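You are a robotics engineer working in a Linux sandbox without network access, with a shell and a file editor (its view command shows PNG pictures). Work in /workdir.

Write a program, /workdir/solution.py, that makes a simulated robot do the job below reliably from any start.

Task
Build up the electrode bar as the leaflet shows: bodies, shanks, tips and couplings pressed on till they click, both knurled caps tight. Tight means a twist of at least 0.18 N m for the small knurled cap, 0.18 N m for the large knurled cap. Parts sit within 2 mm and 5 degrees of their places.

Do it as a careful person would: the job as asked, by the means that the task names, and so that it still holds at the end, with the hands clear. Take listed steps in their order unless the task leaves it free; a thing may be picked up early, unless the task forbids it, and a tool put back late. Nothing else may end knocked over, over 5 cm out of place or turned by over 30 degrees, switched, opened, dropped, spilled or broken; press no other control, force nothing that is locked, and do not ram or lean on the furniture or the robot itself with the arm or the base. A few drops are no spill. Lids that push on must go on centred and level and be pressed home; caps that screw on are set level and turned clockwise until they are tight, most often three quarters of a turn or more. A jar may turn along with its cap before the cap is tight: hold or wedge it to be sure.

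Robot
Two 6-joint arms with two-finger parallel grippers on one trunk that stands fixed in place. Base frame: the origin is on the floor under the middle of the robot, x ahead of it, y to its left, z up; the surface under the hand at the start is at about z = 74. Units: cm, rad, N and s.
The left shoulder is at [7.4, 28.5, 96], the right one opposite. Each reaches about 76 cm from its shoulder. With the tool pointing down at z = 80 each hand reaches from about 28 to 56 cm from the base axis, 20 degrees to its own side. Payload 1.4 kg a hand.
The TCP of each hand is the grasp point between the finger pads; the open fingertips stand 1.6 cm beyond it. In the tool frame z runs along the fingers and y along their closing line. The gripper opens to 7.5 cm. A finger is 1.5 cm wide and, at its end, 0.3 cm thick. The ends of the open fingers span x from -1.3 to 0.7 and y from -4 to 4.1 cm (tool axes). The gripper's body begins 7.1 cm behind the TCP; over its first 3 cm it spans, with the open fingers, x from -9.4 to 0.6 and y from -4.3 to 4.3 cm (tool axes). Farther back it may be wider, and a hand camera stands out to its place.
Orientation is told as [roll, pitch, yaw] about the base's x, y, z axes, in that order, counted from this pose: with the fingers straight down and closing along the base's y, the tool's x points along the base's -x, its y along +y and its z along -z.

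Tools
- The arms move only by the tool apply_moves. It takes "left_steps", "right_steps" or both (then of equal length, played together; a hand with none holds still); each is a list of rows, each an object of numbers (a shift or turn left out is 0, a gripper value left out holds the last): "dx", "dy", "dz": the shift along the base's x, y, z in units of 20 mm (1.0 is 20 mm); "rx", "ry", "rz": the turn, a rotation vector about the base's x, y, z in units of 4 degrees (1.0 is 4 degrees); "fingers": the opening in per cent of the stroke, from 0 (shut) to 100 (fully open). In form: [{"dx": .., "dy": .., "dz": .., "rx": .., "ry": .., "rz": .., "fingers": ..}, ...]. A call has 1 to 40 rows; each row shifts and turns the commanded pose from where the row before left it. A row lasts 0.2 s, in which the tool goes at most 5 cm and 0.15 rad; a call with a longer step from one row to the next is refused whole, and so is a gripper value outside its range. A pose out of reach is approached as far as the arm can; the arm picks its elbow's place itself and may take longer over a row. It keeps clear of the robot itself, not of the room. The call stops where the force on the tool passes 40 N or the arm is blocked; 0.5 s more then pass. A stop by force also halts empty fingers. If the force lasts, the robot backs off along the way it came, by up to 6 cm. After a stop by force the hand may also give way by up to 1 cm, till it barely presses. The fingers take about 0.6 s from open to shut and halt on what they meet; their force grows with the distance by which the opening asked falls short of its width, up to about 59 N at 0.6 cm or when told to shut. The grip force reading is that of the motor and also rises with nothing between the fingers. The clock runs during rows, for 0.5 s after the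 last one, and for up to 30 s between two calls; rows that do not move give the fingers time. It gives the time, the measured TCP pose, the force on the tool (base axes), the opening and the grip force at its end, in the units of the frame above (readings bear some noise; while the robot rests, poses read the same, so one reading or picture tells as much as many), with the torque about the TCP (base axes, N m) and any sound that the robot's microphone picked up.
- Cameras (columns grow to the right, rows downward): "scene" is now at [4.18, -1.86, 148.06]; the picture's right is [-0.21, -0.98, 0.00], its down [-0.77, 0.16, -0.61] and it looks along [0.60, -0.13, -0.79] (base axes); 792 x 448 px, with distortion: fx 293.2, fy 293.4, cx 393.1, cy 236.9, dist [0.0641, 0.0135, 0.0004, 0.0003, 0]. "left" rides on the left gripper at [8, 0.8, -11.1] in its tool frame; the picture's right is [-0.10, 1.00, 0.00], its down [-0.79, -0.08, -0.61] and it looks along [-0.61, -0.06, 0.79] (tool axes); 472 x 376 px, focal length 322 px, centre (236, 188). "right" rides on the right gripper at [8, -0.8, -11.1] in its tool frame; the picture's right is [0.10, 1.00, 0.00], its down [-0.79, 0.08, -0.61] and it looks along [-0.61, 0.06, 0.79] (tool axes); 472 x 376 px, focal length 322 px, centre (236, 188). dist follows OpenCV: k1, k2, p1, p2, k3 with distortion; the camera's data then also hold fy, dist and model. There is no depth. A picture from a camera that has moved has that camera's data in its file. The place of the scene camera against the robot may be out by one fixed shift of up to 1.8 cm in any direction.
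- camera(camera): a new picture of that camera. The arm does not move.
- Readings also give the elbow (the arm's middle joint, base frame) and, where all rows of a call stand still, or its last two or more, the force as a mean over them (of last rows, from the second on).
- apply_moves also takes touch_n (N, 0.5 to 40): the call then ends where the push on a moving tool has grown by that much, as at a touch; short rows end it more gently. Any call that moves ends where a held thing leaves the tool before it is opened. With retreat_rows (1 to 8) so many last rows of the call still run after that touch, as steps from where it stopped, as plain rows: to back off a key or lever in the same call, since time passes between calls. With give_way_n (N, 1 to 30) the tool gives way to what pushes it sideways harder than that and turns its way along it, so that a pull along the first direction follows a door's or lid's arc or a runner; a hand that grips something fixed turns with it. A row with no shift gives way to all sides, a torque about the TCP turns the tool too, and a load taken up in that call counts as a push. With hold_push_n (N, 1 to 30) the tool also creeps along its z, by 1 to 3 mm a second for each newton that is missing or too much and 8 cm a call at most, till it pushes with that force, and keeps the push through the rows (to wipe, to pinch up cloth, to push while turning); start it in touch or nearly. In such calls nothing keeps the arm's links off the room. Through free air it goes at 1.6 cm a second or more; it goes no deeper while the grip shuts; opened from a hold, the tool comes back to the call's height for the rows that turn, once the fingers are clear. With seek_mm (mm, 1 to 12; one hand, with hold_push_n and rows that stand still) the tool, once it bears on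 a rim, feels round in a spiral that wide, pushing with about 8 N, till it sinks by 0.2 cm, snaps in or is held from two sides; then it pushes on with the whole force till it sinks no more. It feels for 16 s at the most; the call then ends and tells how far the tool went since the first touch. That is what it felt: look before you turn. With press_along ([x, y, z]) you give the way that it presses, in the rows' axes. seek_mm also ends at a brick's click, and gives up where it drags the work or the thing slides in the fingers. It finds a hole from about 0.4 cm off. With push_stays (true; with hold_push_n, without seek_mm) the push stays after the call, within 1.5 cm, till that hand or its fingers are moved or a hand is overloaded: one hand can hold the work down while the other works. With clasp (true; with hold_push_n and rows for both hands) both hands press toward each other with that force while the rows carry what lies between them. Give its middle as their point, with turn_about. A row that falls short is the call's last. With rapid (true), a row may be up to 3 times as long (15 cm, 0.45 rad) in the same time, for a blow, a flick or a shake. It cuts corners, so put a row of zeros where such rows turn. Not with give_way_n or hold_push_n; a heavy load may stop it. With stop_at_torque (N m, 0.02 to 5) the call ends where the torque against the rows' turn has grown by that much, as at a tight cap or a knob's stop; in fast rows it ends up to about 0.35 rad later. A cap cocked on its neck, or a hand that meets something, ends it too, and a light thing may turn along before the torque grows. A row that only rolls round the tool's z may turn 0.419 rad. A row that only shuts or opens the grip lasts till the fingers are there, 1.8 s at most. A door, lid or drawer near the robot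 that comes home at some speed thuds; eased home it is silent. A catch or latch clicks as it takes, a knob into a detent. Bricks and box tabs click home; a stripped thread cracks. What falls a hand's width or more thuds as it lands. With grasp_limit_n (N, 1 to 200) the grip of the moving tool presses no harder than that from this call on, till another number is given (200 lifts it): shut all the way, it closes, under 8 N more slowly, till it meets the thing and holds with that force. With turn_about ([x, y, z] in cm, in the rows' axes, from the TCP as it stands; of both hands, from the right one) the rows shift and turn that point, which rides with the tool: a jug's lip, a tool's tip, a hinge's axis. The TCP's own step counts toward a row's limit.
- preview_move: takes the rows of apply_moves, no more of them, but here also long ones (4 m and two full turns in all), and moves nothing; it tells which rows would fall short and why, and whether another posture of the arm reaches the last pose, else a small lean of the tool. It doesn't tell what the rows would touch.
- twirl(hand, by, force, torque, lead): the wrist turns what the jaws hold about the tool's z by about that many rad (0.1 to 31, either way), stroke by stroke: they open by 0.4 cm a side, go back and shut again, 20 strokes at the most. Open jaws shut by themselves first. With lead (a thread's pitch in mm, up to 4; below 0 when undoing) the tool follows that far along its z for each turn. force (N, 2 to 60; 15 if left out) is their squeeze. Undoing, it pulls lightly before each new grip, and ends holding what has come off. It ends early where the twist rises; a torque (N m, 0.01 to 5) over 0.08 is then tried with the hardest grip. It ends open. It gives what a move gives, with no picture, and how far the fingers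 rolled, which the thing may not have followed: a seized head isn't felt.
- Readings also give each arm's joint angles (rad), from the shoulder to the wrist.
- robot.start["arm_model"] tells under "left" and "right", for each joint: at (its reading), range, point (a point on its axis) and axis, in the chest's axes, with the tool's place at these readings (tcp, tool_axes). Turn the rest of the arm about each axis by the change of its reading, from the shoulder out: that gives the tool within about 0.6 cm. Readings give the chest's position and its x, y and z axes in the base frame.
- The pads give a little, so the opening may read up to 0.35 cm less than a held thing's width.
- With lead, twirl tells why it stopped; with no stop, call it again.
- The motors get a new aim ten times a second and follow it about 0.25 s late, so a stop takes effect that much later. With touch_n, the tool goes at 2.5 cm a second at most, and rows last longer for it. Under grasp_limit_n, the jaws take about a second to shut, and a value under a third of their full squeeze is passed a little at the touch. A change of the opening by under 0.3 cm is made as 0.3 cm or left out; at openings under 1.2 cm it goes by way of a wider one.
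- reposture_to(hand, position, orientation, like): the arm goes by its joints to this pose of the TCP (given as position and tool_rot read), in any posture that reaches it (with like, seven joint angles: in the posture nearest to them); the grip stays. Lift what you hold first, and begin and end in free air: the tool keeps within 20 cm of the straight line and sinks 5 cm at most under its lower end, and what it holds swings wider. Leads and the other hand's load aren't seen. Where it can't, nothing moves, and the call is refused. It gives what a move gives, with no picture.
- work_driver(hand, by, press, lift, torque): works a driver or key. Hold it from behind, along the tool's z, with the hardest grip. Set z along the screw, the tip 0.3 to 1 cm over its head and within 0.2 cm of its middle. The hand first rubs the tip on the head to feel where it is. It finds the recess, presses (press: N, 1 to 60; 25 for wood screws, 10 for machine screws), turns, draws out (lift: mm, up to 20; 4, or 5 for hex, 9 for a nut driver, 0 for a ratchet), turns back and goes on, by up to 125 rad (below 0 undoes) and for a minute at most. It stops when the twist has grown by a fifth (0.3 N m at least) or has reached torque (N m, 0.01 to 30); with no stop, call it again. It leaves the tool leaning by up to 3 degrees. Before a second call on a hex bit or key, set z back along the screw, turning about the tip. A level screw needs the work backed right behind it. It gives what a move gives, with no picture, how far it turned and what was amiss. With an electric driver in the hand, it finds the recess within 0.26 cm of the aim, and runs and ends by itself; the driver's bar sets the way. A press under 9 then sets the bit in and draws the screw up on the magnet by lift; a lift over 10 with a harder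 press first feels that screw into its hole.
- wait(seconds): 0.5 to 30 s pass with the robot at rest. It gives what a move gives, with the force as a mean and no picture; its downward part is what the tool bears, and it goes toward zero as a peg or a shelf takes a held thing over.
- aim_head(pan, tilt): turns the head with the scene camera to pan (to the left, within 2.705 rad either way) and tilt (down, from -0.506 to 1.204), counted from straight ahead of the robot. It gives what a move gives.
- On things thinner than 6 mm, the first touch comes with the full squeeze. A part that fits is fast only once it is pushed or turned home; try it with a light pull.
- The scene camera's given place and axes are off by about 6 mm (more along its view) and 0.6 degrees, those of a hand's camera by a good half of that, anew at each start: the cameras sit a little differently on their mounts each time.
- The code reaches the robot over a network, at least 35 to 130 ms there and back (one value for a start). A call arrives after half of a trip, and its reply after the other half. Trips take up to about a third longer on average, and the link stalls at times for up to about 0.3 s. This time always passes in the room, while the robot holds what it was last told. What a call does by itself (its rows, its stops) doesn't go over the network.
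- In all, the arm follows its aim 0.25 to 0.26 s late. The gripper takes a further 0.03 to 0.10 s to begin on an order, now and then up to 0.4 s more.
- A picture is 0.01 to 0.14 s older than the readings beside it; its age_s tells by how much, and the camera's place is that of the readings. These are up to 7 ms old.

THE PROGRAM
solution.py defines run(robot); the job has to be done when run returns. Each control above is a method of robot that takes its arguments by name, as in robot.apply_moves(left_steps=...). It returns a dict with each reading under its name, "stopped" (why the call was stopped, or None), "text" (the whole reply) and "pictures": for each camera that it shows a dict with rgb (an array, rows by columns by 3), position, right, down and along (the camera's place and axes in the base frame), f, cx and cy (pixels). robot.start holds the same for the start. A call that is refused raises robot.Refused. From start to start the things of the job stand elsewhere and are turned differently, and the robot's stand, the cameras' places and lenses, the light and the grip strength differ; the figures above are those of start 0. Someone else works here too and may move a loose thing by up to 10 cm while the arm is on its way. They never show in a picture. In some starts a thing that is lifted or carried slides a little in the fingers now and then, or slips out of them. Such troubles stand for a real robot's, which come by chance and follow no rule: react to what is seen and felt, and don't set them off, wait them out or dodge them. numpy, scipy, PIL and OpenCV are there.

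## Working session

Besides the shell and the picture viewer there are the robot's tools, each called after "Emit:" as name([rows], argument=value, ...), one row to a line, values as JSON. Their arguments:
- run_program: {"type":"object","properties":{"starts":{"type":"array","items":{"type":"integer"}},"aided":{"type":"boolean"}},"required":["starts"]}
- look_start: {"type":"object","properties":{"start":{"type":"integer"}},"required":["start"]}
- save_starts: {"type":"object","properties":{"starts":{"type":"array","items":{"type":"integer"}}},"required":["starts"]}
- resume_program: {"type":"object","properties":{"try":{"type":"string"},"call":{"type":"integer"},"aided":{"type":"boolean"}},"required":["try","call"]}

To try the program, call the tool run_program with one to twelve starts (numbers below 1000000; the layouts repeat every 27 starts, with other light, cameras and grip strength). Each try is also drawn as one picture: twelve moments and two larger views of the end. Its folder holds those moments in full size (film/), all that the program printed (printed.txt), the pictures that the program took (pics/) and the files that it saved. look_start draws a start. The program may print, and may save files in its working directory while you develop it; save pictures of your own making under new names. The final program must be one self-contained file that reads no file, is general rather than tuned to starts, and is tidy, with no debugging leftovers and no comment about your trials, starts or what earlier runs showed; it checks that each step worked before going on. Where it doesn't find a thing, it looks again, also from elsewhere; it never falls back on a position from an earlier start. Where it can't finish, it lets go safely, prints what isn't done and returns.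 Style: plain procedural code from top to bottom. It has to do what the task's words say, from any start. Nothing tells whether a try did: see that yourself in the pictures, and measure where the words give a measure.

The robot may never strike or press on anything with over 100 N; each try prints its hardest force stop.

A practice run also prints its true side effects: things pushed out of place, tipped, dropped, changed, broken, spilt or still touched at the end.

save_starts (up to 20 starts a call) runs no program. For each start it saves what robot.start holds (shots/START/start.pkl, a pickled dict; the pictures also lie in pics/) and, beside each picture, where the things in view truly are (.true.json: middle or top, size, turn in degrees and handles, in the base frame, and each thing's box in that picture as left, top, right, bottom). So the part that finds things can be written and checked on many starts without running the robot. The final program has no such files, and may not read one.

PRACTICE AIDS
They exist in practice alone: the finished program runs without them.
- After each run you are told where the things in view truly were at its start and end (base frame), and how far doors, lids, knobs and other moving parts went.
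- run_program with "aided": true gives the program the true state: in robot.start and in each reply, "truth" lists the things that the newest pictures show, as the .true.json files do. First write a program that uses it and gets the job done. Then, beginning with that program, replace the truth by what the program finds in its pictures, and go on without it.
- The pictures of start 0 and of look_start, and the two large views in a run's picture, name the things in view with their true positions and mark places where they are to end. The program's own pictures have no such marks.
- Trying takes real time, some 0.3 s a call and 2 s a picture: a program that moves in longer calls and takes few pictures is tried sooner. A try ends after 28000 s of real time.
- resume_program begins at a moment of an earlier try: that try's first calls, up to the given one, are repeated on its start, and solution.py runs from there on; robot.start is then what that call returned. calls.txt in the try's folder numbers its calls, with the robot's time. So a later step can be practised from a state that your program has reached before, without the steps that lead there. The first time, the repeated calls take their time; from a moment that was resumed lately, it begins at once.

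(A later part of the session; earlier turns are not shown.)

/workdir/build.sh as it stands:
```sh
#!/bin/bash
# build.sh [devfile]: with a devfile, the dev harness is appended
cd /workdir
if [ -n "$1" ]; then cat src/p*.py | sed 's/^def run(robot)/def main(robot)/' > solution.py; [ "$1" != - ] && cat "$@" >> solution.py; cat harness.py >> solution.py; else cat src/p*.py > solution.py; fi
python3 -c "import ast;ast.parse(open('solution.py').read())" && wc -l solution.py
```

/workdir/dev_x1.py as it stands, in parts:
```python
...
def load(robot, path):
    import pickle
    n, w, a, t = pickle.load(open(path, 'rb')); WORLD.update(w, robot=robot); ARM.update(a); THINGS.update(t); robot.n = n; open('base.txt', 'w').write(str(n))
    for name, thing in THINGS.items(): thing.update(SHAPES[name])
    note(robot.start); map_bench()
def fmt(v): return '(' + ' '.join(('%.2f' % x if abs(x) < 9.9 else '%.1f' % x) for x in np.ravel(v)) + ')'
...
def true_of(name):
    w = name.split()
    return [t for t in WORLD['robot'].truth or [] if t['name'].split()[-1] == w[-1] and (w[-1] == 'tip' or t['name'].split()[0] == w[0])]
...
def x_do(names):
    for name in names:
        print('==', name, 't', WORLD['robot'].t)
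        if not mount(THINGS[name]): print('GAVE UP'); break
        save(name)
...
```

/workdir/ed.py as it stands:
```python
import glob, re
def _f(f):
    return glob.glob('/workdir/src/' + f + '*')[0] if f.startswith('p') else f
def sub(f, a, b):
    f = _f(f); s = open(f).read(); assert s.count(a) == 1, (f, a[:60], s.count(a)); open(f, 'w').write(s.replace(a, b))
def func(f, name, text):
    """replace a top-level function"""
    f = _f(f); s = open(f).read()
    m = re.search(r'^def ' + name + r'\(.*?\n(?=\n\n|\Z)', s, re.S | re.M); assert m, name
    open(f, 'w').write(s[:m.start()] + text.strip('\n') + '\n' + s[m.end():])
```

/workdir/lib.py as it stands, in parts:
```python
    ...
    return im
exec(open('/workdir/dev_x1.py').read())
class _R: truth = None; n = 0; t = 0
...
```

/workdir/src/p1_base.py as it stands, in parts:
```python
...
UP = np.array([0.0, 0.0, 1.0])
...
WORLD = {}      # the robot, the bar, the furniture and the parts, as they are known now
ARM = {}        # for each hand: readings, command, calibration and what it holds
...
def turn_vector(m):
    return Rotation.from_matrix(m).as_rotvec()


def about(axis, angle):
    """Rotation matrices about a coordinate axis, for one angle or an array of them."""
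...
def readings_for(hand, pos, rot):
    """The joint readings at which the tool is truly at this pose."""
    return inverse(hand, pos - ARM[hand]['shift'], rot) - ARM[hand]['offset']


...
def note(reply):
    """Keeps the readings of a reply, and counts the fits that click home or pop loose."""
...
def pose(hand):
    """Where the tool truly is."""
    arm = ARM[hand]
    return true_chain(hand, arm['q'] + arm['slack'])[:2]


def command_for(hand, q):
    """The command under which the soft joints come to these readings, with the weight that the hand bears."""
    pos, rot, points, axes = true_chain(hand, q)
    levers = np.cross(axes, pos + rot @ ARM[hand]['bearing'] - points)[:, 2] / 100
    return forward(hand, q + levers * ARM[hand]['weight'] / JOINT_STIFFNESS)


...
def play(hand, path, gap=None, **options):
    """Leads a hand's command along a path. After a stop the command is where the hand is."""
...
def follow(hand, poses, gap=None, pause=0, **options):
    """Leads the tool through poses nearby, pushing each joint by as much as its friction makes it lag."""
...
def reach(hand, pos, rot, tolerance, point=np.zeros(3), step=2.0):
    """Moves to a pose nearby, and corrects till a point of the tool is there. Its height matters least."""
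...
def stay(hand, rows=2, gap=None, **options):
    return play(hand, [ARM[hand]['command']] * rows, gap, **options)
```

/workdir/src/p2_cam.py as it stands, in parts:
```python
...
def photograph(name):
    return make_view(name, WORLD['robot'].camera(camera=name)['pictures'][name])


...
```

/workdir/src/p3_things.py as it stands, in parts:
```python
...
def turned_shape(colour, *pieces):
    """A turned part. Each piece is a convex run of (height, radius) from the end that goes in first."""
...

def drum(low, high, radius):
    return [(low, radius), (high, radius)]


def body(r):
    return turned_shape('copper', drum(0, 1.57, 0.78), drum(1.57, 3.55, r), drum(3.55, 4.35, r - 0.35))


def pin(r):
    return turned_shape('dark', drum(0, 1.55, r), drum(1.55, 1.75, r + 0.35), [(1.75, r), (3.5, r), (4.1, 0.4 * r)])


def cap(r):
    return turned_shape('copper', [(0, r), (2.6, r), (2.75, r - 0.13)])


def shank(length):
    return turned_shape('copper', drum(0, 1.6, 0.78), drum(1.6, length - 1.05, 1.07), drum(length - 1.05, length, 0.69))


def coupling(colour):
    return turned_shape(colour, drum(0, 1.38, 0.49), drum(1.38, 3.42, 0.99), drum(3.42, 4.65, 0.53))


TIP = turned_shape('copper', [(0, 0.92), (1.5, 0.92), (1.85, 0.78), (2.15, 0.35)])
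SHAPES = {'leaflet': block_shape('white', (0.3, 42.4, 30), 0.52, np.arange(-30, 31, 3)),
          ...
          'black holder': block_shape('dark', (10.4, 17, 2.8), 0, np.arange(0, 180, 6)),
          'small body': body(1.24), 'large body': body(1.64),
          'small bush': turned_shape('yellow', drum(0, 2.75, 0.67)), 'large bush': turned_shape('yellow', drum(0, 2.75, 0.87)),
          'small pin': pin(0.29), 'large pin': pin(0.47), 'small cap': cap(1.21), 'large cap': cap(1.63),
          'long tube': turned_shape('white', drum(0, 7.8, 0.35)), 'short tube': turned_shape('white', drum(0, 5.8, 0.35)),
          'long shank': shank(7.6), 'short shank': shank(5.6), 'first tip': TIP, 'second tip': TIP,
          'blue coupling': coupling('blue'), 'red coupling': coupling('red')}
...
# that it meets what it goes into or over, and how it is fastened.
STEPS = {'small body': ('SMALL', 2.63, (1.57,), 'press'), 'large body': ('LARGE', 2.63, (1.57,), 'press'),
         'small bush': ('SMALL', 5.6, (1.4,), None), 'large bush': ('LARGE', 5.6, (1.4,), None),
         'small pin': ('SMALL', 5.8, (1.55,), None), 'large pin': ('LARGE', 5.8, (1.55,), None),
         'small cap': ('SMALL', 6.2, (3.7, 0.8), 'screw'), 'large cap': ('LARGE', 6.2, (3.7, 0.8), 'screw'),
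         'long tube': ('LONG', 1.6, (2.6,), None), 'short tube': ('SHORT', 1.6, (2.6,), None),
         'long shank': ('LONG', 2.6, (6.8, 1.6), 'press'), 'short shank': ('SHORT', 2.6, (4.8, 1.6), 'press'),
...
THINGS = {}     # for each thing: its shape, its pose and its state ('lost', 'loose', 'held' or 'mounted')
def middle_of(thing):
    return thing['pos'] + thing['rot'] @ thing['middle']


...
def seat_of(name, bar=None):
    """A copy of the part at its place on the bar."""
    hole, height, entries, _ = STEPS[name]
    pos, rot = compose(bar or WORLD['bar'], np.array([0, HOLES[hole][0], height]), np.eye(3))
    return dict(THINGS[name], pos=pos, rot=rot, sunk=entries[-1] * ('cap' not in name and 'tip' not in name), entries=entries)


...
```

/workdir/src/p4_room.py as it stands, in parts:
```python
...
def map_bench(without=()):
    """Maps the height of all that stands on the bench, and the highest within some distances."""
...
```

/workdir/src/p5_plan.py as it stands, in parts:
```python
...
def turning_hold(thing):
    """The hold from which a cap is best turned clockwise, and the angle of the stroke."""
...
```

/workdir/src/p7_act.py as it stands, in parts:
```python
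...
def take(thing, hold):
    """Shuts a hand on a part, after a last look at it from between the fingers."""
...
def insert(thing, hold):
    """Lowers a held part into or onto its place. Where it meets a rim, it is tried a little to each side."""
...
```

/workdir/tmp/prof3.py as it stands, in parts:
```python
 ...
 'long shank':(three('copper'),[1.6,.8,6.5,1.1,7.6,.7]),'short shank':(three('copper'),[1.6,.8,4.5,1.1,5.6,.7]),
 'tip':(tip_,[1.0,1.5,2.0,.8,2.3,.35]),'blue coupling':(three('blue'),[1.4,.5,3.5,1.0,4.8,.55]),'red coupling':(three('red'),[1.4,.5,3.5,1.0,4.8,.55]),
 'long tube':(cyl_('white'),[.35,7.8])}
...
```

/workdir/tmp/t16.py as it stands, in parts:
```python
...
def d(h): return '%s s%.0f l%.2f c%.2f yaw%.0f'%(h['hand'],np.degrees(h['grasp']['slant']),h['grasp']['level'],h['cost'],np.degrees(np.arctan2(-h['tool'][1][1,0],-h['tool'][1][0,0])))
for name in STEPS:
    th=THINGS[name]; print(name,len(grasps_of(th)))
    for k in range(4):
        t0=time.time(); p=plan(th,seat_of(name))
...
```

View /workdir/tmp/a.png

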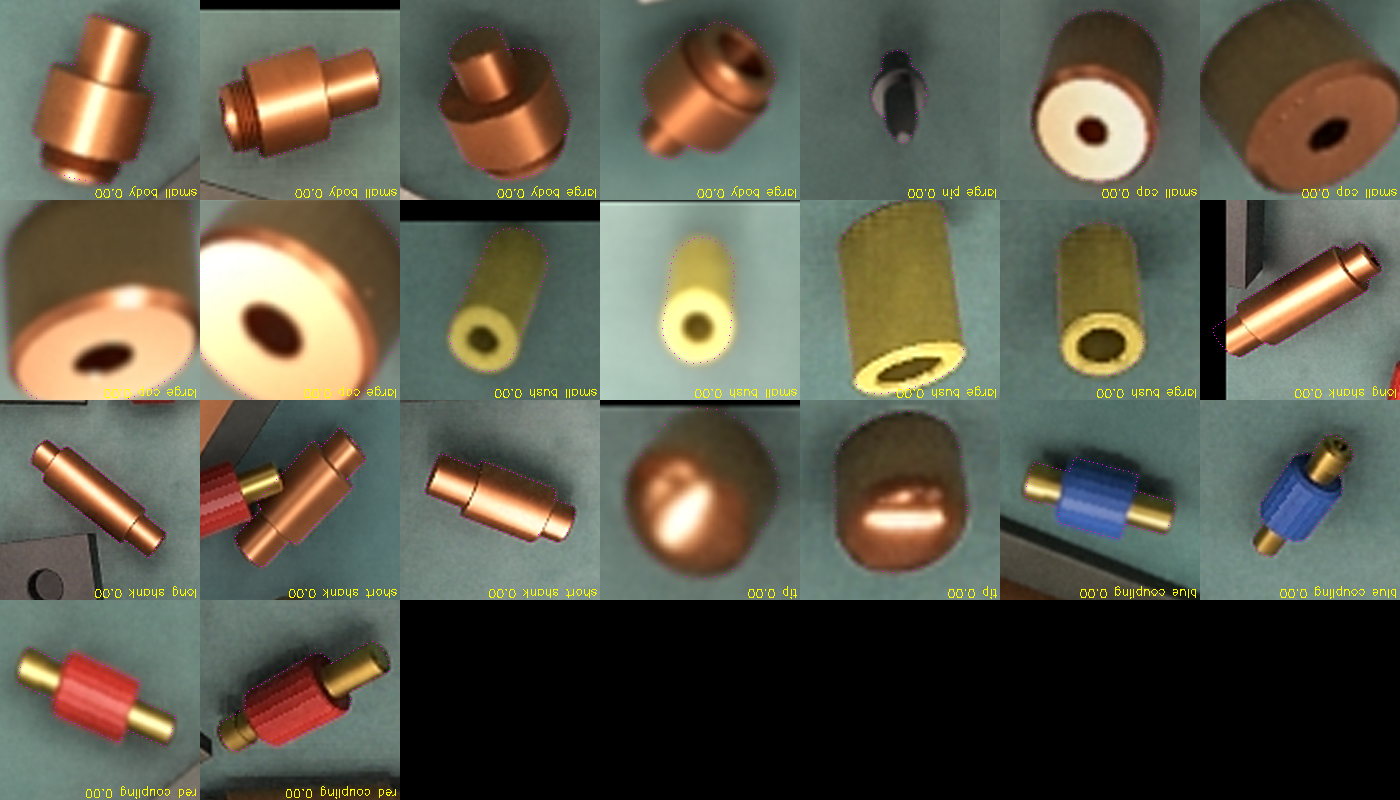

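```bash
cd /workdir; python3 - <<'E'
import sys; sys.path.insert(0,'/workdir')
from ed import *
func('p3','drum','''
def drum(low, high, radius):
    return [(low, radius - 0.05), (low + 0.05, radius), (high - 0.05, radius), (high, radius - 0.05)]
''')
func('p3','body','''
def body(r):
    return turned_shape('copper', drum(0, 1.6, 0.78), drum(1.6, 3.58, r), drum(3.58, 4.36, r - 0.35))
''')
func('p3','pin','''
def pin(r):
    return turned_shape('dark', drum(0, 1.6, r), [(1.6, r + 0.35), (1.82, r + 0.35)], [(1.82, r), (3.5, r), (4.17, 0.35 * r)])
''')
func('p3','cap','''
def cap(r):
    return turned_shape('copper', [(0, r), (2.55, r), (2.8, r - 0.2)])
''')
func('p3','coupling','''
def coupling(colour):
    return turned_shape(colour, drum(0, 1.4, 0.5), drum(1.4, 3.48, 0.98), drum(3.48, 4.74, 0.55))
''')
sub('p3',"drum(1.6, length - 1.05, 1.07), drum(length - 1.05, length, 0.69))","drum(1.6, length - 1.05, 1.07), drum(length - 1.05, length, 0.7))")
sub('p3',"[(0, 0.92), (1.5, 0.92), (1.85, 0.78), (2.15, 0.35)]","[(0, 0.97), (1.6, 0.97), (1.85, 0.9), (2.14, 0.57), (2.28, 0.2)]")
sub('p3',"body(1.24), 'large body': body(1.64)","body(1.28), 'large body': body(1.67)")
sub('p3',"drum(0, 2.75, 0.67)), 'large bush': turned_shape('yellow', drum(0, 2.75, 0.87))","drum(0, 2.8, 0.68)), 'large bush': turned_shape('yellow', drum(0, 2.8, 0.88))")
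sub('p3',"pin(0.29), 'large pin': pin(0.47), 'small cap': cap(1.21), 'large cap': cap(1.63)","pin(0.28), 'large pin': pin(0.47), 'small cap': cap(1.27), 'large cap': cap(1.67)")
sub('p3',"shank(7.6), 'short shank': shank(5.6)","shank(7.56), 'short shank': shank(5.56)")
sub('p3',"""('SMALL', 2.63, (1.57,), 'press'), 'large body': ('LARGE', 2.63, (1.57,), 'press'),
         'small bush': ('SMALL', 5.6, (1.4,), None), 'large bush': ('LARGE', 5.6, (1.4,), None),
         'small pin': ('SMALL', 5.8, (1.55,), None), 'large pin': ('LARGE', 5.8, (1.55,), None),
         'small cap': ('SMALL', 6.2, (3.7, 0.8), 'screw'), 'large cap': ('LARGE', 6.2, (3.7, 0.8), 'screw'),""","""('SMALL', 2.6, (1.6,), 'press'), 'large body': ('LARGE', 2.6, (1.6,), 'press'),
         'small bush': ('SMALL', 5.2, (1.8,), None), 'large bush': ('LARGE', 5.2, (1.8,), None),
         'small pin': ('SMALL', 6.4, (1.6,), None), 'large pin': ('LARGE', 6.4, (1.6,), None),
         'small cap': ('SMALL', 6.7, (3.9,), 'screw'), 'large cap': ('LARGE', 6.7, (3.9,), 'screw'),""")
sub('dev_x1.py',"    note(robot.start); map_bench()","""    for name in STEPS:
        if THINGS[name]['state'] in ('mounted', 'set'): THINGS[name].update(seat_of(name))
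    WORLD.setdefault('clicks', 0); note(robot.start); map_bench()""")
E
cat > dev_m.py <<'E'
def screw(thing):
    hold, stroke = turning_hold(thing)
    print('  turning', hold['hand'], np.degrees(hold['grasp']['slant']), hold['grasp']['level'], hold['cost'], np.degrees(stroke))
    take(thing, hold); hand = hold['hand']; arm = ARM[hand]; photograph(hand)
    pos0, rot0 = pose(hand); axis = pos0 + rot0 @ arm['bearing']
    def T():
        t = true_of(thing['name'])[0]; b = true_of(thing['name'].replace('cap', 'body'))
        return f"{t['centre']}/{t['tilt']}/{t['yaw']:.0f} {t['foot_top_z'][0]} body {b[0]['yaw'] if b else ''}"
    def at(a): tw = about(2, -a); return axis + tw @ (pos0 - axis), tw @ rot0
    for k in range(8):
        arm['weight'] = -4; last = 0; a = 0
        while a < stroke - .01:
            a += np.radians(10 if abs(last) < .3 else 2)
            c = command_for(hand, readings_for(hand, *at(a)))
            r = play(hand, [c] * 3); last = r[hand + '_moment'][2]
            print(k, '%.0f' % np.degrees(a), '%.1f' % -np.degrees(turn_vector(pose(hand)[1] @ rot0.T)[2]), fmt(arm['force']), fmt(r[hand + '_moment']), '%.2f' % (pose(hand)[0] - pos0)[2], T())
            if r['stopped'] or r.get('heard') or abs(last) > 1.6: return
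        arm['weight'] = 0; pos0 = pos0 + (pose(hand)[0] - pos0)[2] * UP
        play(hand, [command_for(hand, arm['q'])]); stay(hand, 1, hold['gap'])
        follow(hand, [at(b) for b in np.linspace(stroke, 0, 12)]); reach(hand, pos0, rot0, .15); stay(hand, 1, 0.0)
def main(robot):
    load(robot, '/workdir/runs/014_start1/state_large_pin.pkl')
    x_do(['small cap'])
E
./build.sh dev_x1.py dev_m.py; cat runs/014_start1/saved.txt
```

```text
1767 solution.py
survey 74
small body set 123
small body 138
large body set 185
large body 199
small bush set 223
small bush 223
large bush set 331
large bush 331
small pin set 369
small pin 369
large pin set 407
large pin 407
```

Emit:
resume_program(try="014_start1", call=407, aided=true)

```text
start 1: the program ran to its end; ended at 819 s after 175 calls; force stops 0; side effects: el cap small is still touched; picture: runs/022_start1/film.png
truly, at the start (base frame, cm): long water tube middle [44.2, 20.0, 78.5], turned -82.0 degrees; short water tube middle [50.1, 20.9, 77.5], turned -82.0 degrees; small insulating bush middle [33.6, 13.2, 75.4], turned 108.0 degrees; small ceramic pin middle [40.8, -41.1, 76.1], turned -112.0 degrees; large insulating bush middle [57.5, -0.9, 75.4], turned -105.0 degrees; large ceramic pin middle [42.3, -48.1, 76.1], turned -52.0 degrees; long copper shank middle [42.5, 10.1, 75.1], turned -36.0 degrees; domed welding tip middle [70.0, 11.4, 75.1], turned 151.0 degrees; short copper shank middle [52.4, 28.4, 75.1], turned -18.0 degrees; domed welding tip middle [32.8, 6.7, 75.1], turned -144.0 degrees; small knurled cap middle [35.3, -28.3, 75.4], turned 118.0 degrees; large electrode body middle [58.9, -25.3, 75.7], turned -128.0 degrees; large knurled cap middle [42.3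, -30.9, 75.4], turned -171.0 degrees; blue water coupling middle [32.7, -1.3, 75.0], turned -33.0 degrees; red water coupling middle [39.8, 4.5, 75.0], turned -177.0 degrees; black shank holder middle [50.5, 18.1, 75.4], turned -82.0 degrees
truly, at the end (base frame, cm): long water tube middle [44.2, 20.0, 78.5], turned -82.0 degrees; short water tube middle [50.1, 20.9, 77.5], turned -82.0 degrees; small insulating bush middle [48.0, -7.8, 80.6], turned 80.0 degrees; small ceramic pin middle [48.0, -7.8, 82.5], turned 109.0 degrees; large insulating bush middle [47.9, -14.2, 80.6], turned -121.0 degrees; large ceramic pin middle [47.9, -14.2, 82.5], turned -171.0 degrees; long copper shank middle [42.5, 10.1, 75.1], turned -36.0 degrees; domed welding tip middle [70.0, 11.4, 75.1], turned 151.0 degrees; short copper shank middle [52.4, 28.4, 75.1], turned -18.0 degrees; domed welding tip middle [32.8, 6.7, 75.1], turned -144.0 degrees; small electrode body middle [48.0, -7.8, 78.8], turned 170.0 degrees; small knurled cap middle [48.0, -7.8, 81.7], turned 158.0 degrees; large electrode body middle [48.0, -14.2, 78.8], turned 179.0 degrees; blue water coupling middle [32.7, -1.3, 75.0], turned -33.0 degrees; red water coupling middle [39.8, 4.5, 75.0], turned -177.0 degrees; leaflet middle [75.0, -14.6, 87.3], turned -94.0 degrees
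```

```bash
cd /workdir; head -30 runs/022_start1/out.txt | cut -c1-200; tail -n +31 runs/022_start1/out.txt | awk 'NR%3==0' | cut -c1-160; tail -8 runs/022_start1/out.txt
```

```text
== small cap t 0
  examine (34.8 -28.6 75.4) fit 0.58 seen 1.00 lead 1.00 T[-0.48 -0.29 0.01 t0/0] #410
  plan 0.1 r s10 l1.5 c0.0 yaw100 -> r s10 l1.5 c0.0 yaw30 
  take 0.94 0.94 (0.15 -0.01 0.10) T[-0.33 -0.30 0.12 t0/0] #413
  #417 shut 2.54 err (-0.03 0.02 -0.01) 0.4deg gap 2.48
  held 0.94 (0.02 0.03 0.04) 0.2deg T[-0.26 -0.27 0.02 t1/1] #419
  plan 0.0 r sinf l0.0 c0.0 yaw100 -> r sinf l0.0 c0.0 yaw10 
  seat (0.06 0.01 0.01) (0.22 -0.13)
  held 0.93 (-0.02 0.00 0.03) -0.1deg T[0.22 -0.31 0.16 t1/1] #422
  peck 3.9 (0.00 0.00) from (-0.03 -0.04 4.50) to (-0.17 -0.13 2.36) F (-0.50 0.40 -0.20)
  in (-0.09 -0.09 0.15) F (5.90 2.30 4.30)
  left T[0.17 -0.33 -0.00 t0/0]
  turning right 10.0 2.0 1.3794503443744497 119.99999999999999
  #441 shut 2.54 err (-0.06 -0.05 0.03) 0.2deg gap 2.52
0 10 8.8 (1.90 1.40 3.20) (-0.17 0.03 0.05) -0.04 [48.0, -7.8, 82.1]/0/19 80.7 body 170.0
0 20 19.0 (-1.80 -0.60 2.60) (-0.06 -0.05 0.01) -0.05 [48.0, -7.8, 82.1]/0/9 80.7 body 170.0
0 30 29.2 (2.60 0.80 4.60) (-0.13 -0.06 0.07) -0.06 [48.0, -7.8, 82.1]/0/-2 80.7 body 170.0
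0 40 39.0 (0.10 0.00 2.90) (-0.06 -0.04 0.05) -0.06 [48.0, -7.8, 82.1]/0/-11 80.7 body 170.0
0 50 49.2 (1.20 1.20 2.80) (0.01 -0.03 0.06) -0.06 [48.0, -7.8, 82.1]/0/-22 80.7 body 170.0
0 60 59.0 (-2.00 -0.80 2.30) (-0.08 -0.06 0.07) -0.06 [48.0, -7.8, 82.1]/0/-31 80.7 body 170.0
0 70 69.0 (-1.40 0.20 4.20) (-0.11 0.00 0.01) -0.08 [48.0, -7.8, 82.1]/0/-41 80.7 body 170.0
0 80 79.3 (-2.50 -1.70 2.10) (-0.06 -0.02 0.04) -0.08 [48.0, -7.8, 82.1]/0/-51 80.7 body 170.0
0 90 89.1 (-0.10 0.60 3.00) (-0.01 -0.11 0.05) -0.09 [48.0, -7.8, 82.1]/0/-61 80.7 body 170.0
0 100 99.0 (1.50 1.30 4.20) (-0.26 0.13 0.07) -0.10 [48.0, -7.8, 82.1]/0/-71 80.7 body 170.0
0 110 109.0 (3.00 1.70 3.50) (-0.23 0.21 0.05) -0.11 [48.0, -7.8, 82.1]/0/-81 80.7 body 170.0
0 120 119.4 (0.10 1.30 2.80) (-0.25 0.28 0.04) -0.11 [48.0, -7.8, 82.1]/0/-91 80.7 body 170.0
1 10 9.0 (4.90 1.90 4.80) (-0.01 0.05 0.05) -0.04 [48.0, -7.8, 82.1]/0/-100 80.7 body 170.0
1 20 19.4 (-1.70 -1.60 1.90) (0.00 -0.05 0.05) -0.05 [48.0, -7.8, 82.1]/0/-110 80.7 body 170.0
1 30 29.2 (3.00 1.70 4.80) (-0.05 0.03 0.07) -0.04 [48.0, -7.8, 82.1]/0/-120 80.7 body 170.0
1 40 39.2 (-1.90 0.10 3.80) (-0.07 -0.05 0.02) -0.05 [48.0, -7.8, 82.1]/0/-130 80.7 body 170.0
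1 70 69.0 (-2.00 -1.10 1.40) (-0.09 -0.15 0.06) -0.10 [48.0, -7.8, 82.0]/0/-159 80.6 body 170.0
1 100 99.2 (1.50 0.50 4.80) (-0.11 -0.02 0.03) -0.08 [48.0, -7.8, 82.0]/0/171 80.6 body 170.0
2 10 9.4 (3.30 1.20 3.40) (-0.06 0.07 0.04) -0.00 [48.0, -7.8, 82.0]/0/142 80.6 body 170.0
2 40 38.9 (-0.80 0.80 3.40) (-0.01 -0.06 0.04) -0.01 [48.0, -7.8, 82.0]/0/113 80.6 body 170.0
2 70 69.2 (-0.20 0.50 3.40) (-0.10 0.05 0.00) -0.03 [48.0, -7.8, 82.0]/0/83 80.6 body 170.0
2 100 98.8 (1.00 2.00 4.10) (-0.25 0.16 0.06) -0.04 [48.0, -7.8, 82.0]/0/54 80.6 body 170.0
3 10 9.1 (2.90 2.30 3.80) (-0.11 0.05 0.06) -0.03 [48.0, -7.8, 82.0]/0/25 80.6 body 170.0
3 40 38.9 (-1.80 -0.50 1.80) (-0.02 -0.05 0.06) -0.06 [48.0, -7.8, 82.0]/0/-5 80.6 body 170.0
3 70 69.2 (1.00 0.00 4.00) (-0.04 0.10 0.03) -0.07 [48.0, -7.8, 81.9]/0/-35 80.5 body 170.0
3 100 99.2 (-1.60 -0.20 2.60) (-0.19 0.00 0.04) -0.09 [48.0, -7.8, 81.9]/0/-65 80.5 body 170.0
4 10 9.4 (2.80 1.90 3.10) (-0.07 0.09 0.04) -0.07 [48.0, -7.8, 81.9]/0/-94 80.5 body 170.0
4 40 38.9 (-0.30 1.20 3.40) (-0.18 -0.14 0.07) -0.08 [48.0, -7.8, 81.9]/0/-123 80.5 body 170.0
4 70 69.0 (-0.60 0.60 1.30) (-0.24 0.11 0.08) -0.07 [48.0, -7.8, 81.9]/0/-153 80.5 body 170.0
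4 100 99.0 (-0.80 0.50 2.80) (-0.34 0.26 0.08) -0.11 [48.0, -7.8, 81.9]/0/177 80.5 body 170.0
5 10 9.0 (0.40 0.70 3.30) (-0.15 0.00 0.04) 0.08 [48.0, -7.8, 81.9]/0/148 80.5 body 170.0
5 40 39.1 (0.00 -0.50 2.70) (-0.22 0.02 0.05) 0.06 [48.0, -7.8, 81.9]/0/118 80.5 body 170.0
5 70 69.1 (3.60 1.60 3.70) (-0.36 0.26 0.06) 0.05 [48.0, -7.8, 81.8]/0/87 80.4 body 170.0
5 100 99.1 (-0.90 0.00 2.90) (-0.33 0.08 0.05) 0.04 [48.0, -7.8, 81.8]/0/57 80.4 body 170.0
6 10 8.9 (3.50 1.70 3.20) (-0.15 0.08 0.06) -0.03 [48.0, -7.8, 81.8]/0/28 80.4 body 170.0
6 40 39.0 (3.00 3.30 4.90) (-0.24 0.10 0.12) -0.05 [48.0, -7.8, 81.8]/0/-2 80.4 body 170.0
6 70 68.8 (0.90 0.80 2.40) (-0.36 0.09 0.03) -0.07 [48.0, -7.8, 81.8]/0/-32 80.4 body 170.0
6 100 99.2 (-1.10 1.10 3.00) (-0.30 0.38 0.06) -0.11 [48.0, -7.8, 81.8]/0/-63 80.4 body 170.0
7 10 9.1 (4.20 2.40 3.40) (-0.21 -0.01 0.04) -0.11 [48.0, -7.8, 81.8]/0/-91 80.4 body 170.0
7 40 39.1 (-0.60 0.40 2.30) (-0.04 -0.03 0.04) -0.14 [48.0, -7.8, 81.8]/0/-121 80.4 body 170.0
7 70 69.1 (-1.80 0.80 2.00) (-0.32 0.08 0.06) -0.15 [48.0, -7.8, 81.7]/0/-152 80.3 body 170.0
7 100 99.2 (1.10 1.40 2.50) (-0.31 0.20 0.05) -0.17 [48.0, -7.8, 81.7]/0/178 80.3 body 170.0
real 283 cpu 2
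7 60 59.1 (-0.30 0.50 2.60) (-0.32 -0.01 0.06) -0.16 [48.0, -7.8, 81.8]/0/-142 80.4 body 170.0
7 70 69.1 (-1.80 0.80 2.00) (-0.32 0.08 0.06) -0.15 [48.0, -7.8, 81.7]/0/-152 80.3 body 170.0
7 80 78.5 (1.90 2.10 2.40) (-0.36 0.12 0.06) -0.14 [48.0, -7.8, 81.7]/0/-161 80.3 body 170.0
7 90 89.0 (-1.10 0.80 1.40) (-0.22 0.05 0.03) -0.16 [48.0, -7.8, 81.7]/0/-172 80.3 body 170.0
7 100 99.2 (1.10 1.40 2.50) (-0.31 0.20 0.05) -0.17 [48.0, -7.8, 81.7]/0/178 80.3 body 170.0
7 110 109.3 (1.00 1.20 3.00) (-0.36 0.41 0.05) -0.18 [48.0, -7.8, 81.7]/0/168 80.3 body 170.0
7 120 119.3 (1.10 0.80 2.10) (-0.27 0.53 0.08) -0.17 [48.0, -7.8, 81.7]/0/158 80.3 body 170.0
real 283 cpu 2
```

```bash
cd /workdir; tail -2 runs/022_start1/calls.txt; cat runs/022_start1/saved.txt; python3 - <<'E'
s=open('dev_m.py').read()
s=s.replace("    take(thing, hold); hand = hold['hand']; arm = ARM[hand]; photograph(hand)\n    pos0, rot0 = pose(hand); axis = pos0 + rot0 @ arm['bearing']",
"    hand = hold['hand']; arm = ARM[hand]; photograph(hand); arm['command'] = arm['read']\n    pos0, rot0 = pose(hand); axis = middle_of(thing); arm['bearing'] = (axis - pos0) @ rot0")
s=s.replace("10 if abs(last) < .3 else 2","15 if abs(last) < .12 else 2")
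s=s[:s.index('def main')]+'''def main(robot):
    load(robot, '/workdir/runs/022_start1/state_small_cap_set.pkl')
    screw(THINGS['small cap'])
'''
open('dev_m.py','w').write(s)
E
./build.sh dev_x1.py dev_m.py
```

```text
581 817.7 s apply_moves
582 818.7 s apply_moves
small cap set 433
small cap 582
1767 solution.py
```

Emit:
resume_program(try="022_start1", call=582, aided=true)

```text
start 1: the program ran to its end; ended at 1349 s after 422 calls; force stops 0; side effects: el body small is still touched; el cap small is still touched; picture: runs/023_start1/film.png
truly, at the start (base frame, cm): long water tube middle [44.2, 20.0, 78.5], turned -82.0 degrees; short water tube middle [50.1, 20.9, 77.5], turned -82.0 degrees; small insulating bush middle [33.6, 13.2, 75.4], turned 108.0 degrees; small ceramic pin middle [40.8, -41.1, 76.1], turned -112.0 degrees; large insulating bush middle [57.5, -0.9, 75.4], turned -105.0 degrees; large ceramic pin middle [42.3, -48.1, 76.1], turned -52.0 degrees; long copper shank middle [42.5, 10.1, 75.1], turned -36.0 degrees; domed welding tip middle [70.0, 11.4, 75.1], turned 151.0 degrees; short copper shank middle [52.4, 28.4, 75.1], turned -18.0 degrees; domed welding tip middle [32.8, 6.7, 75.1], turned -144.0 degrees; small knurled cap middle [35.3, -28.3, 75.4], turned 118.0 degrees; large electrode body middle [58.9, -25.3, 75.7], turned -128.0 degrees; large knurled cap middle [42.3, -30.9, 75.4], turned -171.0 degrees; blue water coupling middle [32.7, -1.3, 75.0], turned -33.0 degrees; red water coupling middle [39.8, 4.5, 75.0], turned -177.0 degrees; black shank holder middle [50.5, 18.1, 75.4], turned -82.0 degrees
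truly, at the end (base frame, cm): long water tube middle [44.2, 20.0, 78.5], turned -82.0 degrees; short water tube middle [50.1, 20.9, 77.5], turned -82.0 degrees; small ceramic pin middle [48.0, -7.8, 82.5], turned 96.0 degrees; large insulating bush middle [47.9, -14.2, 80.6], turned -121.0 degrees; large ceramic pin middle [47.9, -14.2, 82.5], turned -171.0 degrees; long copper shank middle [42.5, 10.1, 75.1], turned -36.0 degrees; domed welding tip middle [70.0, 11.4, 75.1], turned 151.0 degrees; short copper shank middle [52.4, 28.4, 75.1], turned -18.0 degrees; domed welding tip middle [32.8, 6.7, 75.1], turned -144.0 degrees; small electrode body middle [48.0, -7.8, 78.8], turned 170.0 degrees; small knurled cap middle [48.0, -7.8, 81.7], turned -24.0 degrees; large electrode body middle [48.0, -14.2, 78.8], turned 179.0 degrees; blue water coupling middle [32.7, -1.3, 75.0], turned -33.0 degrees; red water coupling middle [39.8, 4.5, 75.0], turned -177.0 degrees; black shank holder middle [50.5, 18.1, 75.4], turned -82.0 degrees; leaflet middle [75.0, -14.6, 87.3], turned -94.0 degrees
```

```bash
cd /workdir; cat runs/023_start1/out.txt | cut -c1-160 | tail -70
```

```text
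6 93 90.8 (-8.10 -5.90 2.50) (0.13 -0.16 0.44) -0.29 [48.0, -7.8, 81.7]/0/-24 80.3 body 170.0
6 95 92.6 (-1.00 -1.60 1.80) (-0.05 -0.02 0.38) -0.26 [48.0, -7.8, 81.7]/0/-24 80.3 body 170.0
6 97 94.4 (2.90 0.10 3.70) (-0.09 -0.03 0.45) -0.26 [48.0, -7.8, 81.7]/0/-24 80.3 body 170.0
6 99 96.4 (1.70 0.00 3.00) (-0.10 0.03 0.39) -0.29 [48.0, -7.8, 81.7]/0/-24 80.3 body 170.0
6 101 98.5 (-0.20 -0.30 2.70) (-0.10 0.03 0.44) -0.29 [48.0, -7.8, 81.7]/0/-24 80.3 body 170.0
6 103 100.8 (-2.00 -1.20 3.20) (-0.03 -0.19 0.38) -0.29 [48.0, -7.8, 81.7]/0/-24 80.3 body 170.0
6 105 103.0 (-2.90 -1.70 2.60) (-0.03 -0.10 0.35) -0.28 [48.0, -7.8, 81.7]/0/-24 80.3 body 170.0
6 107 104.9 (-0.60 -1.60 2.80) (-0.12 0.05 0.35) -0.24 [48.0, -7.8, 81.7]/0/-24 80.3 body 170.0
6 109 106.6 (-1.70 -1.70 2.80) (0.00 -0.02 0.42) -0.25 [48.0, -7.8, 81.7]/0/-24 80.3 body 170.0
6 111 108.5 (-1.50 -2.20 2.90) (-0.02 -0.03 0.42) -0.25 [48.0, -7.8, 81.7]/0/-24 80.3 body 170.0
6 113 110.5 (-1.80 -2.10 2.10) (0.02 0.03 0.45) -0.25 [48.0, -7.8, 81.7]/0/-24 80.3 body 170.0
6 115 112.6 (3.90 1.20 2.80) (-0.20 0.12 0.44) -0.27 [48.0, -7.8, 81.7]/0/-24 80.3 body 170.0
6 117 114.4 (0.10 -1.00 3.20) (-0.06 0.00 0.38) -0.27 [48.0, -7.8, 81.7]/0/-24 80.3 body 170.0
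6 119 116.8 (-0.40 -1.10 3.20) (-0.12 0.02 0.43) -0.28 [48.0, -7.8, 81.7]/0/-24 80.3 body 170.0
6 121 118.7 (2.50 0.30 3.20) (-0.12 0.10 0.47) -0.27 [48.0, -7.8, 81.7]/0/-24 80.3 body 170.0
7 15 12.8 (-1.30 -0.70 3.40) (0.05 0.00 0.34) 0.03 [48.0, -7.8, 81.7]/0/-24 80.3 body 170.0
7 17 14.6 (3.20 1.20 4.90) (0.03 0.02 0.37) 0.05 [48.0, -7.8, 81.7]/0/-24 80.3 body 170.0
7 19 16.3 (0.40 -1.00 3.70) (0.07 0.01 0.42) 0.04 [48.0, -7.8, 81.7]/0/-24 80.3 body 170.0
7 21 18.2 (2.00 0.20 4.50) (0.04 0.04 0.43) 0.04 [48.0, -7.8, 81.7]/0/-24 80.3 body 170.0
7 23 19.8 (1.90 -0.20 3.00) (0.06 0.08 0.47) 0.05 [48.0, -7.8, 81.7]/0/-24 80.3 body 170.0
7 25 22.1 (-0.40 -0.60 4.40) (0.06 0.12 0.44) 0.04 [48.0, -7.8, 81.7]/0/-24 80.3 body 170.0
7 27 24.5 (-2.10 -1.60 3.50) (-0.03 -0.08 0.43) 0.03 [48.0, -7.8, 81.7]/0/-24 80.3 body 170.0
7 29 26.5 (2.90 0.50 4.00) (0.07 0.03 0.39) 0.05 [48.0, -7.8, 81.7]/0/-24 80.3 body 170.0
7 31 28.0 (3.00 1.30 4.10) (0.01 0.07 0.43) 0.05 [48.0, -7.8, 81.7]/0/-24 80.3 body 170.0
7 33 30.3 (-1.30 -1.40 2.60) (-0.03 -0.03 0.45) 0.03 [48.0, -7.8, 81.7]/0/-24 80.3 body 170.0
7 35 31.9 (2.40 -0.10 3.90) (0.00 0.00 0.45) 0.02 [48.0, -7.8, 81.7]/0/-24 80.3 body 170.0
7 37 34.2 (8.00 3.80 4.80) (0.01 0.06 0.40) 0.06 [48.0, -7.8, 81.7]/0/-24 80.3 body 170.0
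7 39 36.5 (2.40 -0.10 3.80) (-0.05 0.01 0.38) 0.02 [48.0, -7.8, 81.7]/0/-24 80.3 body 170.0
7 41 38.3 (-1.40 -1.10 3.70) (0.05 -0.02 0.38) 0.01 [48.0, -7.8, 81.7]/0/-24 80.3 body 170.0
7 43 40.5 (0.70 -0.60 3.60) (0.06 -0.11 0.36) 0.01 [48.0, -7.8, 81.7]/0/-24 80.3 body 170.0
7 45 42.8 (-0.40 -0.70 3.30) (0.06 -0.04 0.37) -0.00 [48.0, -7.8, 81.7]/0/-24 80.3 body 170.0
7 47 44.8 (-8.30 -5.50 3.00) (0.15 -0.18 0.33) -0.03 [48.0, -7.8, 81.7]/0/-24 80.3 body 170.0
7 49 46.4 (6.80 1.60 3.30) (0.06 0.03 0.44) 0.03 [48.0, -7.8, 81.7]/0/-24 80.3 body 170.0
7 51 48.1 (3.00 -0.40 4.20) (0.07 -0.07 0.41) -0.02 [48.0, -7.8, 81.7]/0/-24 80.3 body 170.0
7 53 50.3 (0.30 -1.10 3.70) (0.09 -0.02 0.45) -0.01 [48.0, -7.8, 81.7]/0/-24 80.3 body 170.0
7 55 51.9 (0.00 -0.60 3.50) (0.05 -0.06 0.41) -0.02 [48.0, -7.8, 81.7]/0/-24 80.3 body 170.0
7 57 54.5 (3.40 0.00 3.20) (-0.01 -0.01 0.41) -0.02 [48.0, -7.8, 81.7]/0/-24 80.3 body 170.0
7 59 56.6 (-0.50 -0.20 4.00) (0.05 -0.10 0.39) -0.01 [48.0, -7.8, 81.7]/0/-24 80.3 body 170.0
7 61 58.5 (-0.20 -0.80 3.20) (0.07 -0.07 0.42) -0.01 [48.0, -7.8, 81.7]/0/-24 80.3 body 170.0
7 63 60.3 (1.20 -0.10 3.10) (0.03 -0.02 0.44) -0.03 [48.0, -7.8, 81.7]/0/-24 80.3 body 170.0
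7 65 62.2 (2.00 0.10 3.50) (0.02 -0.09 0.45) -0.03 [48.0, -7.8, 81.7]/0/-24 80.3 body 170.0
7 67 64.2 (3.30 0.20 3.50) (-0.02 -0.07 0.45) -0.03 [48.0, -7.8, 81.7]/0/-24 80.3 body 170.0
7 69 66.4 (-1.10 -1.70 2.40) (0.04 -0.10 0.42) -0.03 [48.0, -7.8, 81.7]/0/-24 80.3 body 170.0
7 71 68.6 (-0.40 -1.70 2.80) (0.02 -0.09 0.39) -0.03 [48.0, -7.8, 81.7]/0/-24 80.3 body 170.0
7 73 70.6 (0.30 -1.40 3.50) (0.05 -0.11 0.41) -0.04 [48.0, -7.8, 81.7]/0/-24 80.3 body 170.0
7 75 72.2 (-0.40 -3.20 2.70) (0.00 -0.08 0.45) -0.03 [48.0, -7.8, 81.7]/0/-24 80.3 body 170.0
7 77 74.3 (0.20 -2.20 3.70) (0.04 -0.09 0.43) -0.03 [48.0, -7.8, 81.7]/0/-24 80.3 body 170.0
7 79 76.0 (0.10 -0.20 3.30) (-0.06 -0.02 0.52) -0.03 [48.0, -7.8, 81.7]/0/-24 80.3 body 170.0
7 81 78.4 (4.50 0.60 4.50) (-0.07 0.04 0.42) -0.01 [48.0, -7.8, 81.7]/0/-24 80.3 body 170.0
7 83 79.9 (1.70 -0.80 4.60) (-0.04 -0.03 0.46) -0.04 [48.0, -7.8, 81.7]/0/-24 80.3 body 170.0
7 85 82.4 (-1.70 -2.10 2.90) (0.07 -0.09 0.47) -0.05 [48.0, -7.8, 81.7]/0/-24 80.3 body 170.0
7 87 84.4 (6.40 0.30 2.80) (0.11 -0.07 0.40) -0.02 [48.0, -7.8, 81.7]/0/-24 80.3 body 170.0
7 89 86.4 (4.10 0.90 5.00) (-0.03 0.07 0.51) -0.03 [48.0, -7.8, 81.7]/0/-24 80.3 body 170.0
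7 91 88.3 (0.80 -0.90 4.60) (-0.08 -0.07 0.48) -0.05 [48.0, -7.8, 81.7]/0/-24 80.3 body 170.0
7 93 90.5 (1.00 -0.10 3.40) (-0.10 -0.05 0.44) -0.05 [48.0, -7.8, 81.7]/0/-24 80.3 body 170.0
7 95 92.2 (-1.60 -2.00 3.30) (-0.06 -0.01 0.47) -0.05 [48.0, -7.8, 81.7]/0/-24 80.3 body 170.0
7 97 93.8 (1.10 0.30 3.10) (-0.11 -0.05 0.50) -0.04 [48.0, -7.8, 81.7]/0/-24 80.3 body 170.0
7 99 96.5 (3.40 1.30 4.30) (-0.14 0.09 0.44) -0.05 [48.0, -7.8, 81.7]/0/-24 80.3 body 170.0
7 101 98.6 (-1.80 -1.50 3.10) (-0.11 0.04 0.41) -0.05 [48.0, -7.8, 81.7]/0/-24 80.3 body 170.0
7 103 101.0 (-3.00 -2.40 2.80) (-0.08 0.06 0.35) -0.05 [48.0, -7.8, 81.7]/0/-24 80.3 body 170.0
7 105 102.6 (0.70 -0.30 4.60) (-0.14 -0.01 0.38) -0.04 [48.0, -7.8, 81.7]/0/-24 80.3 body 170.0
7 107 104.7 (-2.80 -2.50 3.30) (-0.05 -0.11 0.45) -0.06 [48.0, -7.8, 81.7]/0/-24 80.3 body 170.0
7 109 106.3 (1.10 0.30 3.60) (-0.18 0.11 0.46) -0.05 [48.0, -7.8, 81.7]/0/-24 80.3 body 170.0
7 111 108.4 (3.00 0.00 4.30) (-0.17 0.14 0.46) -0.04 [48.0, -7.8, 81.7]/0/-24 80.3 body 170.0
7 113 110.5 (3.30 1.00 3.90) (-0.17 0.07 0.43) -0.06 [48.0, -7.8, 81.7]/0/-24 80.3 body 170.0
7 115 112.2 (0.40 -0.80 4.50) (-0.19 0.11 0.49) -0.07 [48.0, -7.8, 81.7]/0/-24 80.3 body 170.0
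7 117 114.2 (1.80 0.40 4.10) (-0.18 0.13 0.50) -0.09 [48.0, -7.8, 81.7]/0/-24 80.3 body 170.0
7 119 116.4 (-1.70 -2.00 3.50) (-0.15 0.20 0.50) -0.07 [48.0, -7.8, 81.7]/0/-24 80.3 body 170.0
7 121 118.7 (-2.00 -1.70 3.90) (-0.12 0.14 0.45) -0.06 [48.0, -7.8, 81.7]/0/-24 80.3 body 170.0
real 656 cpu 3
```

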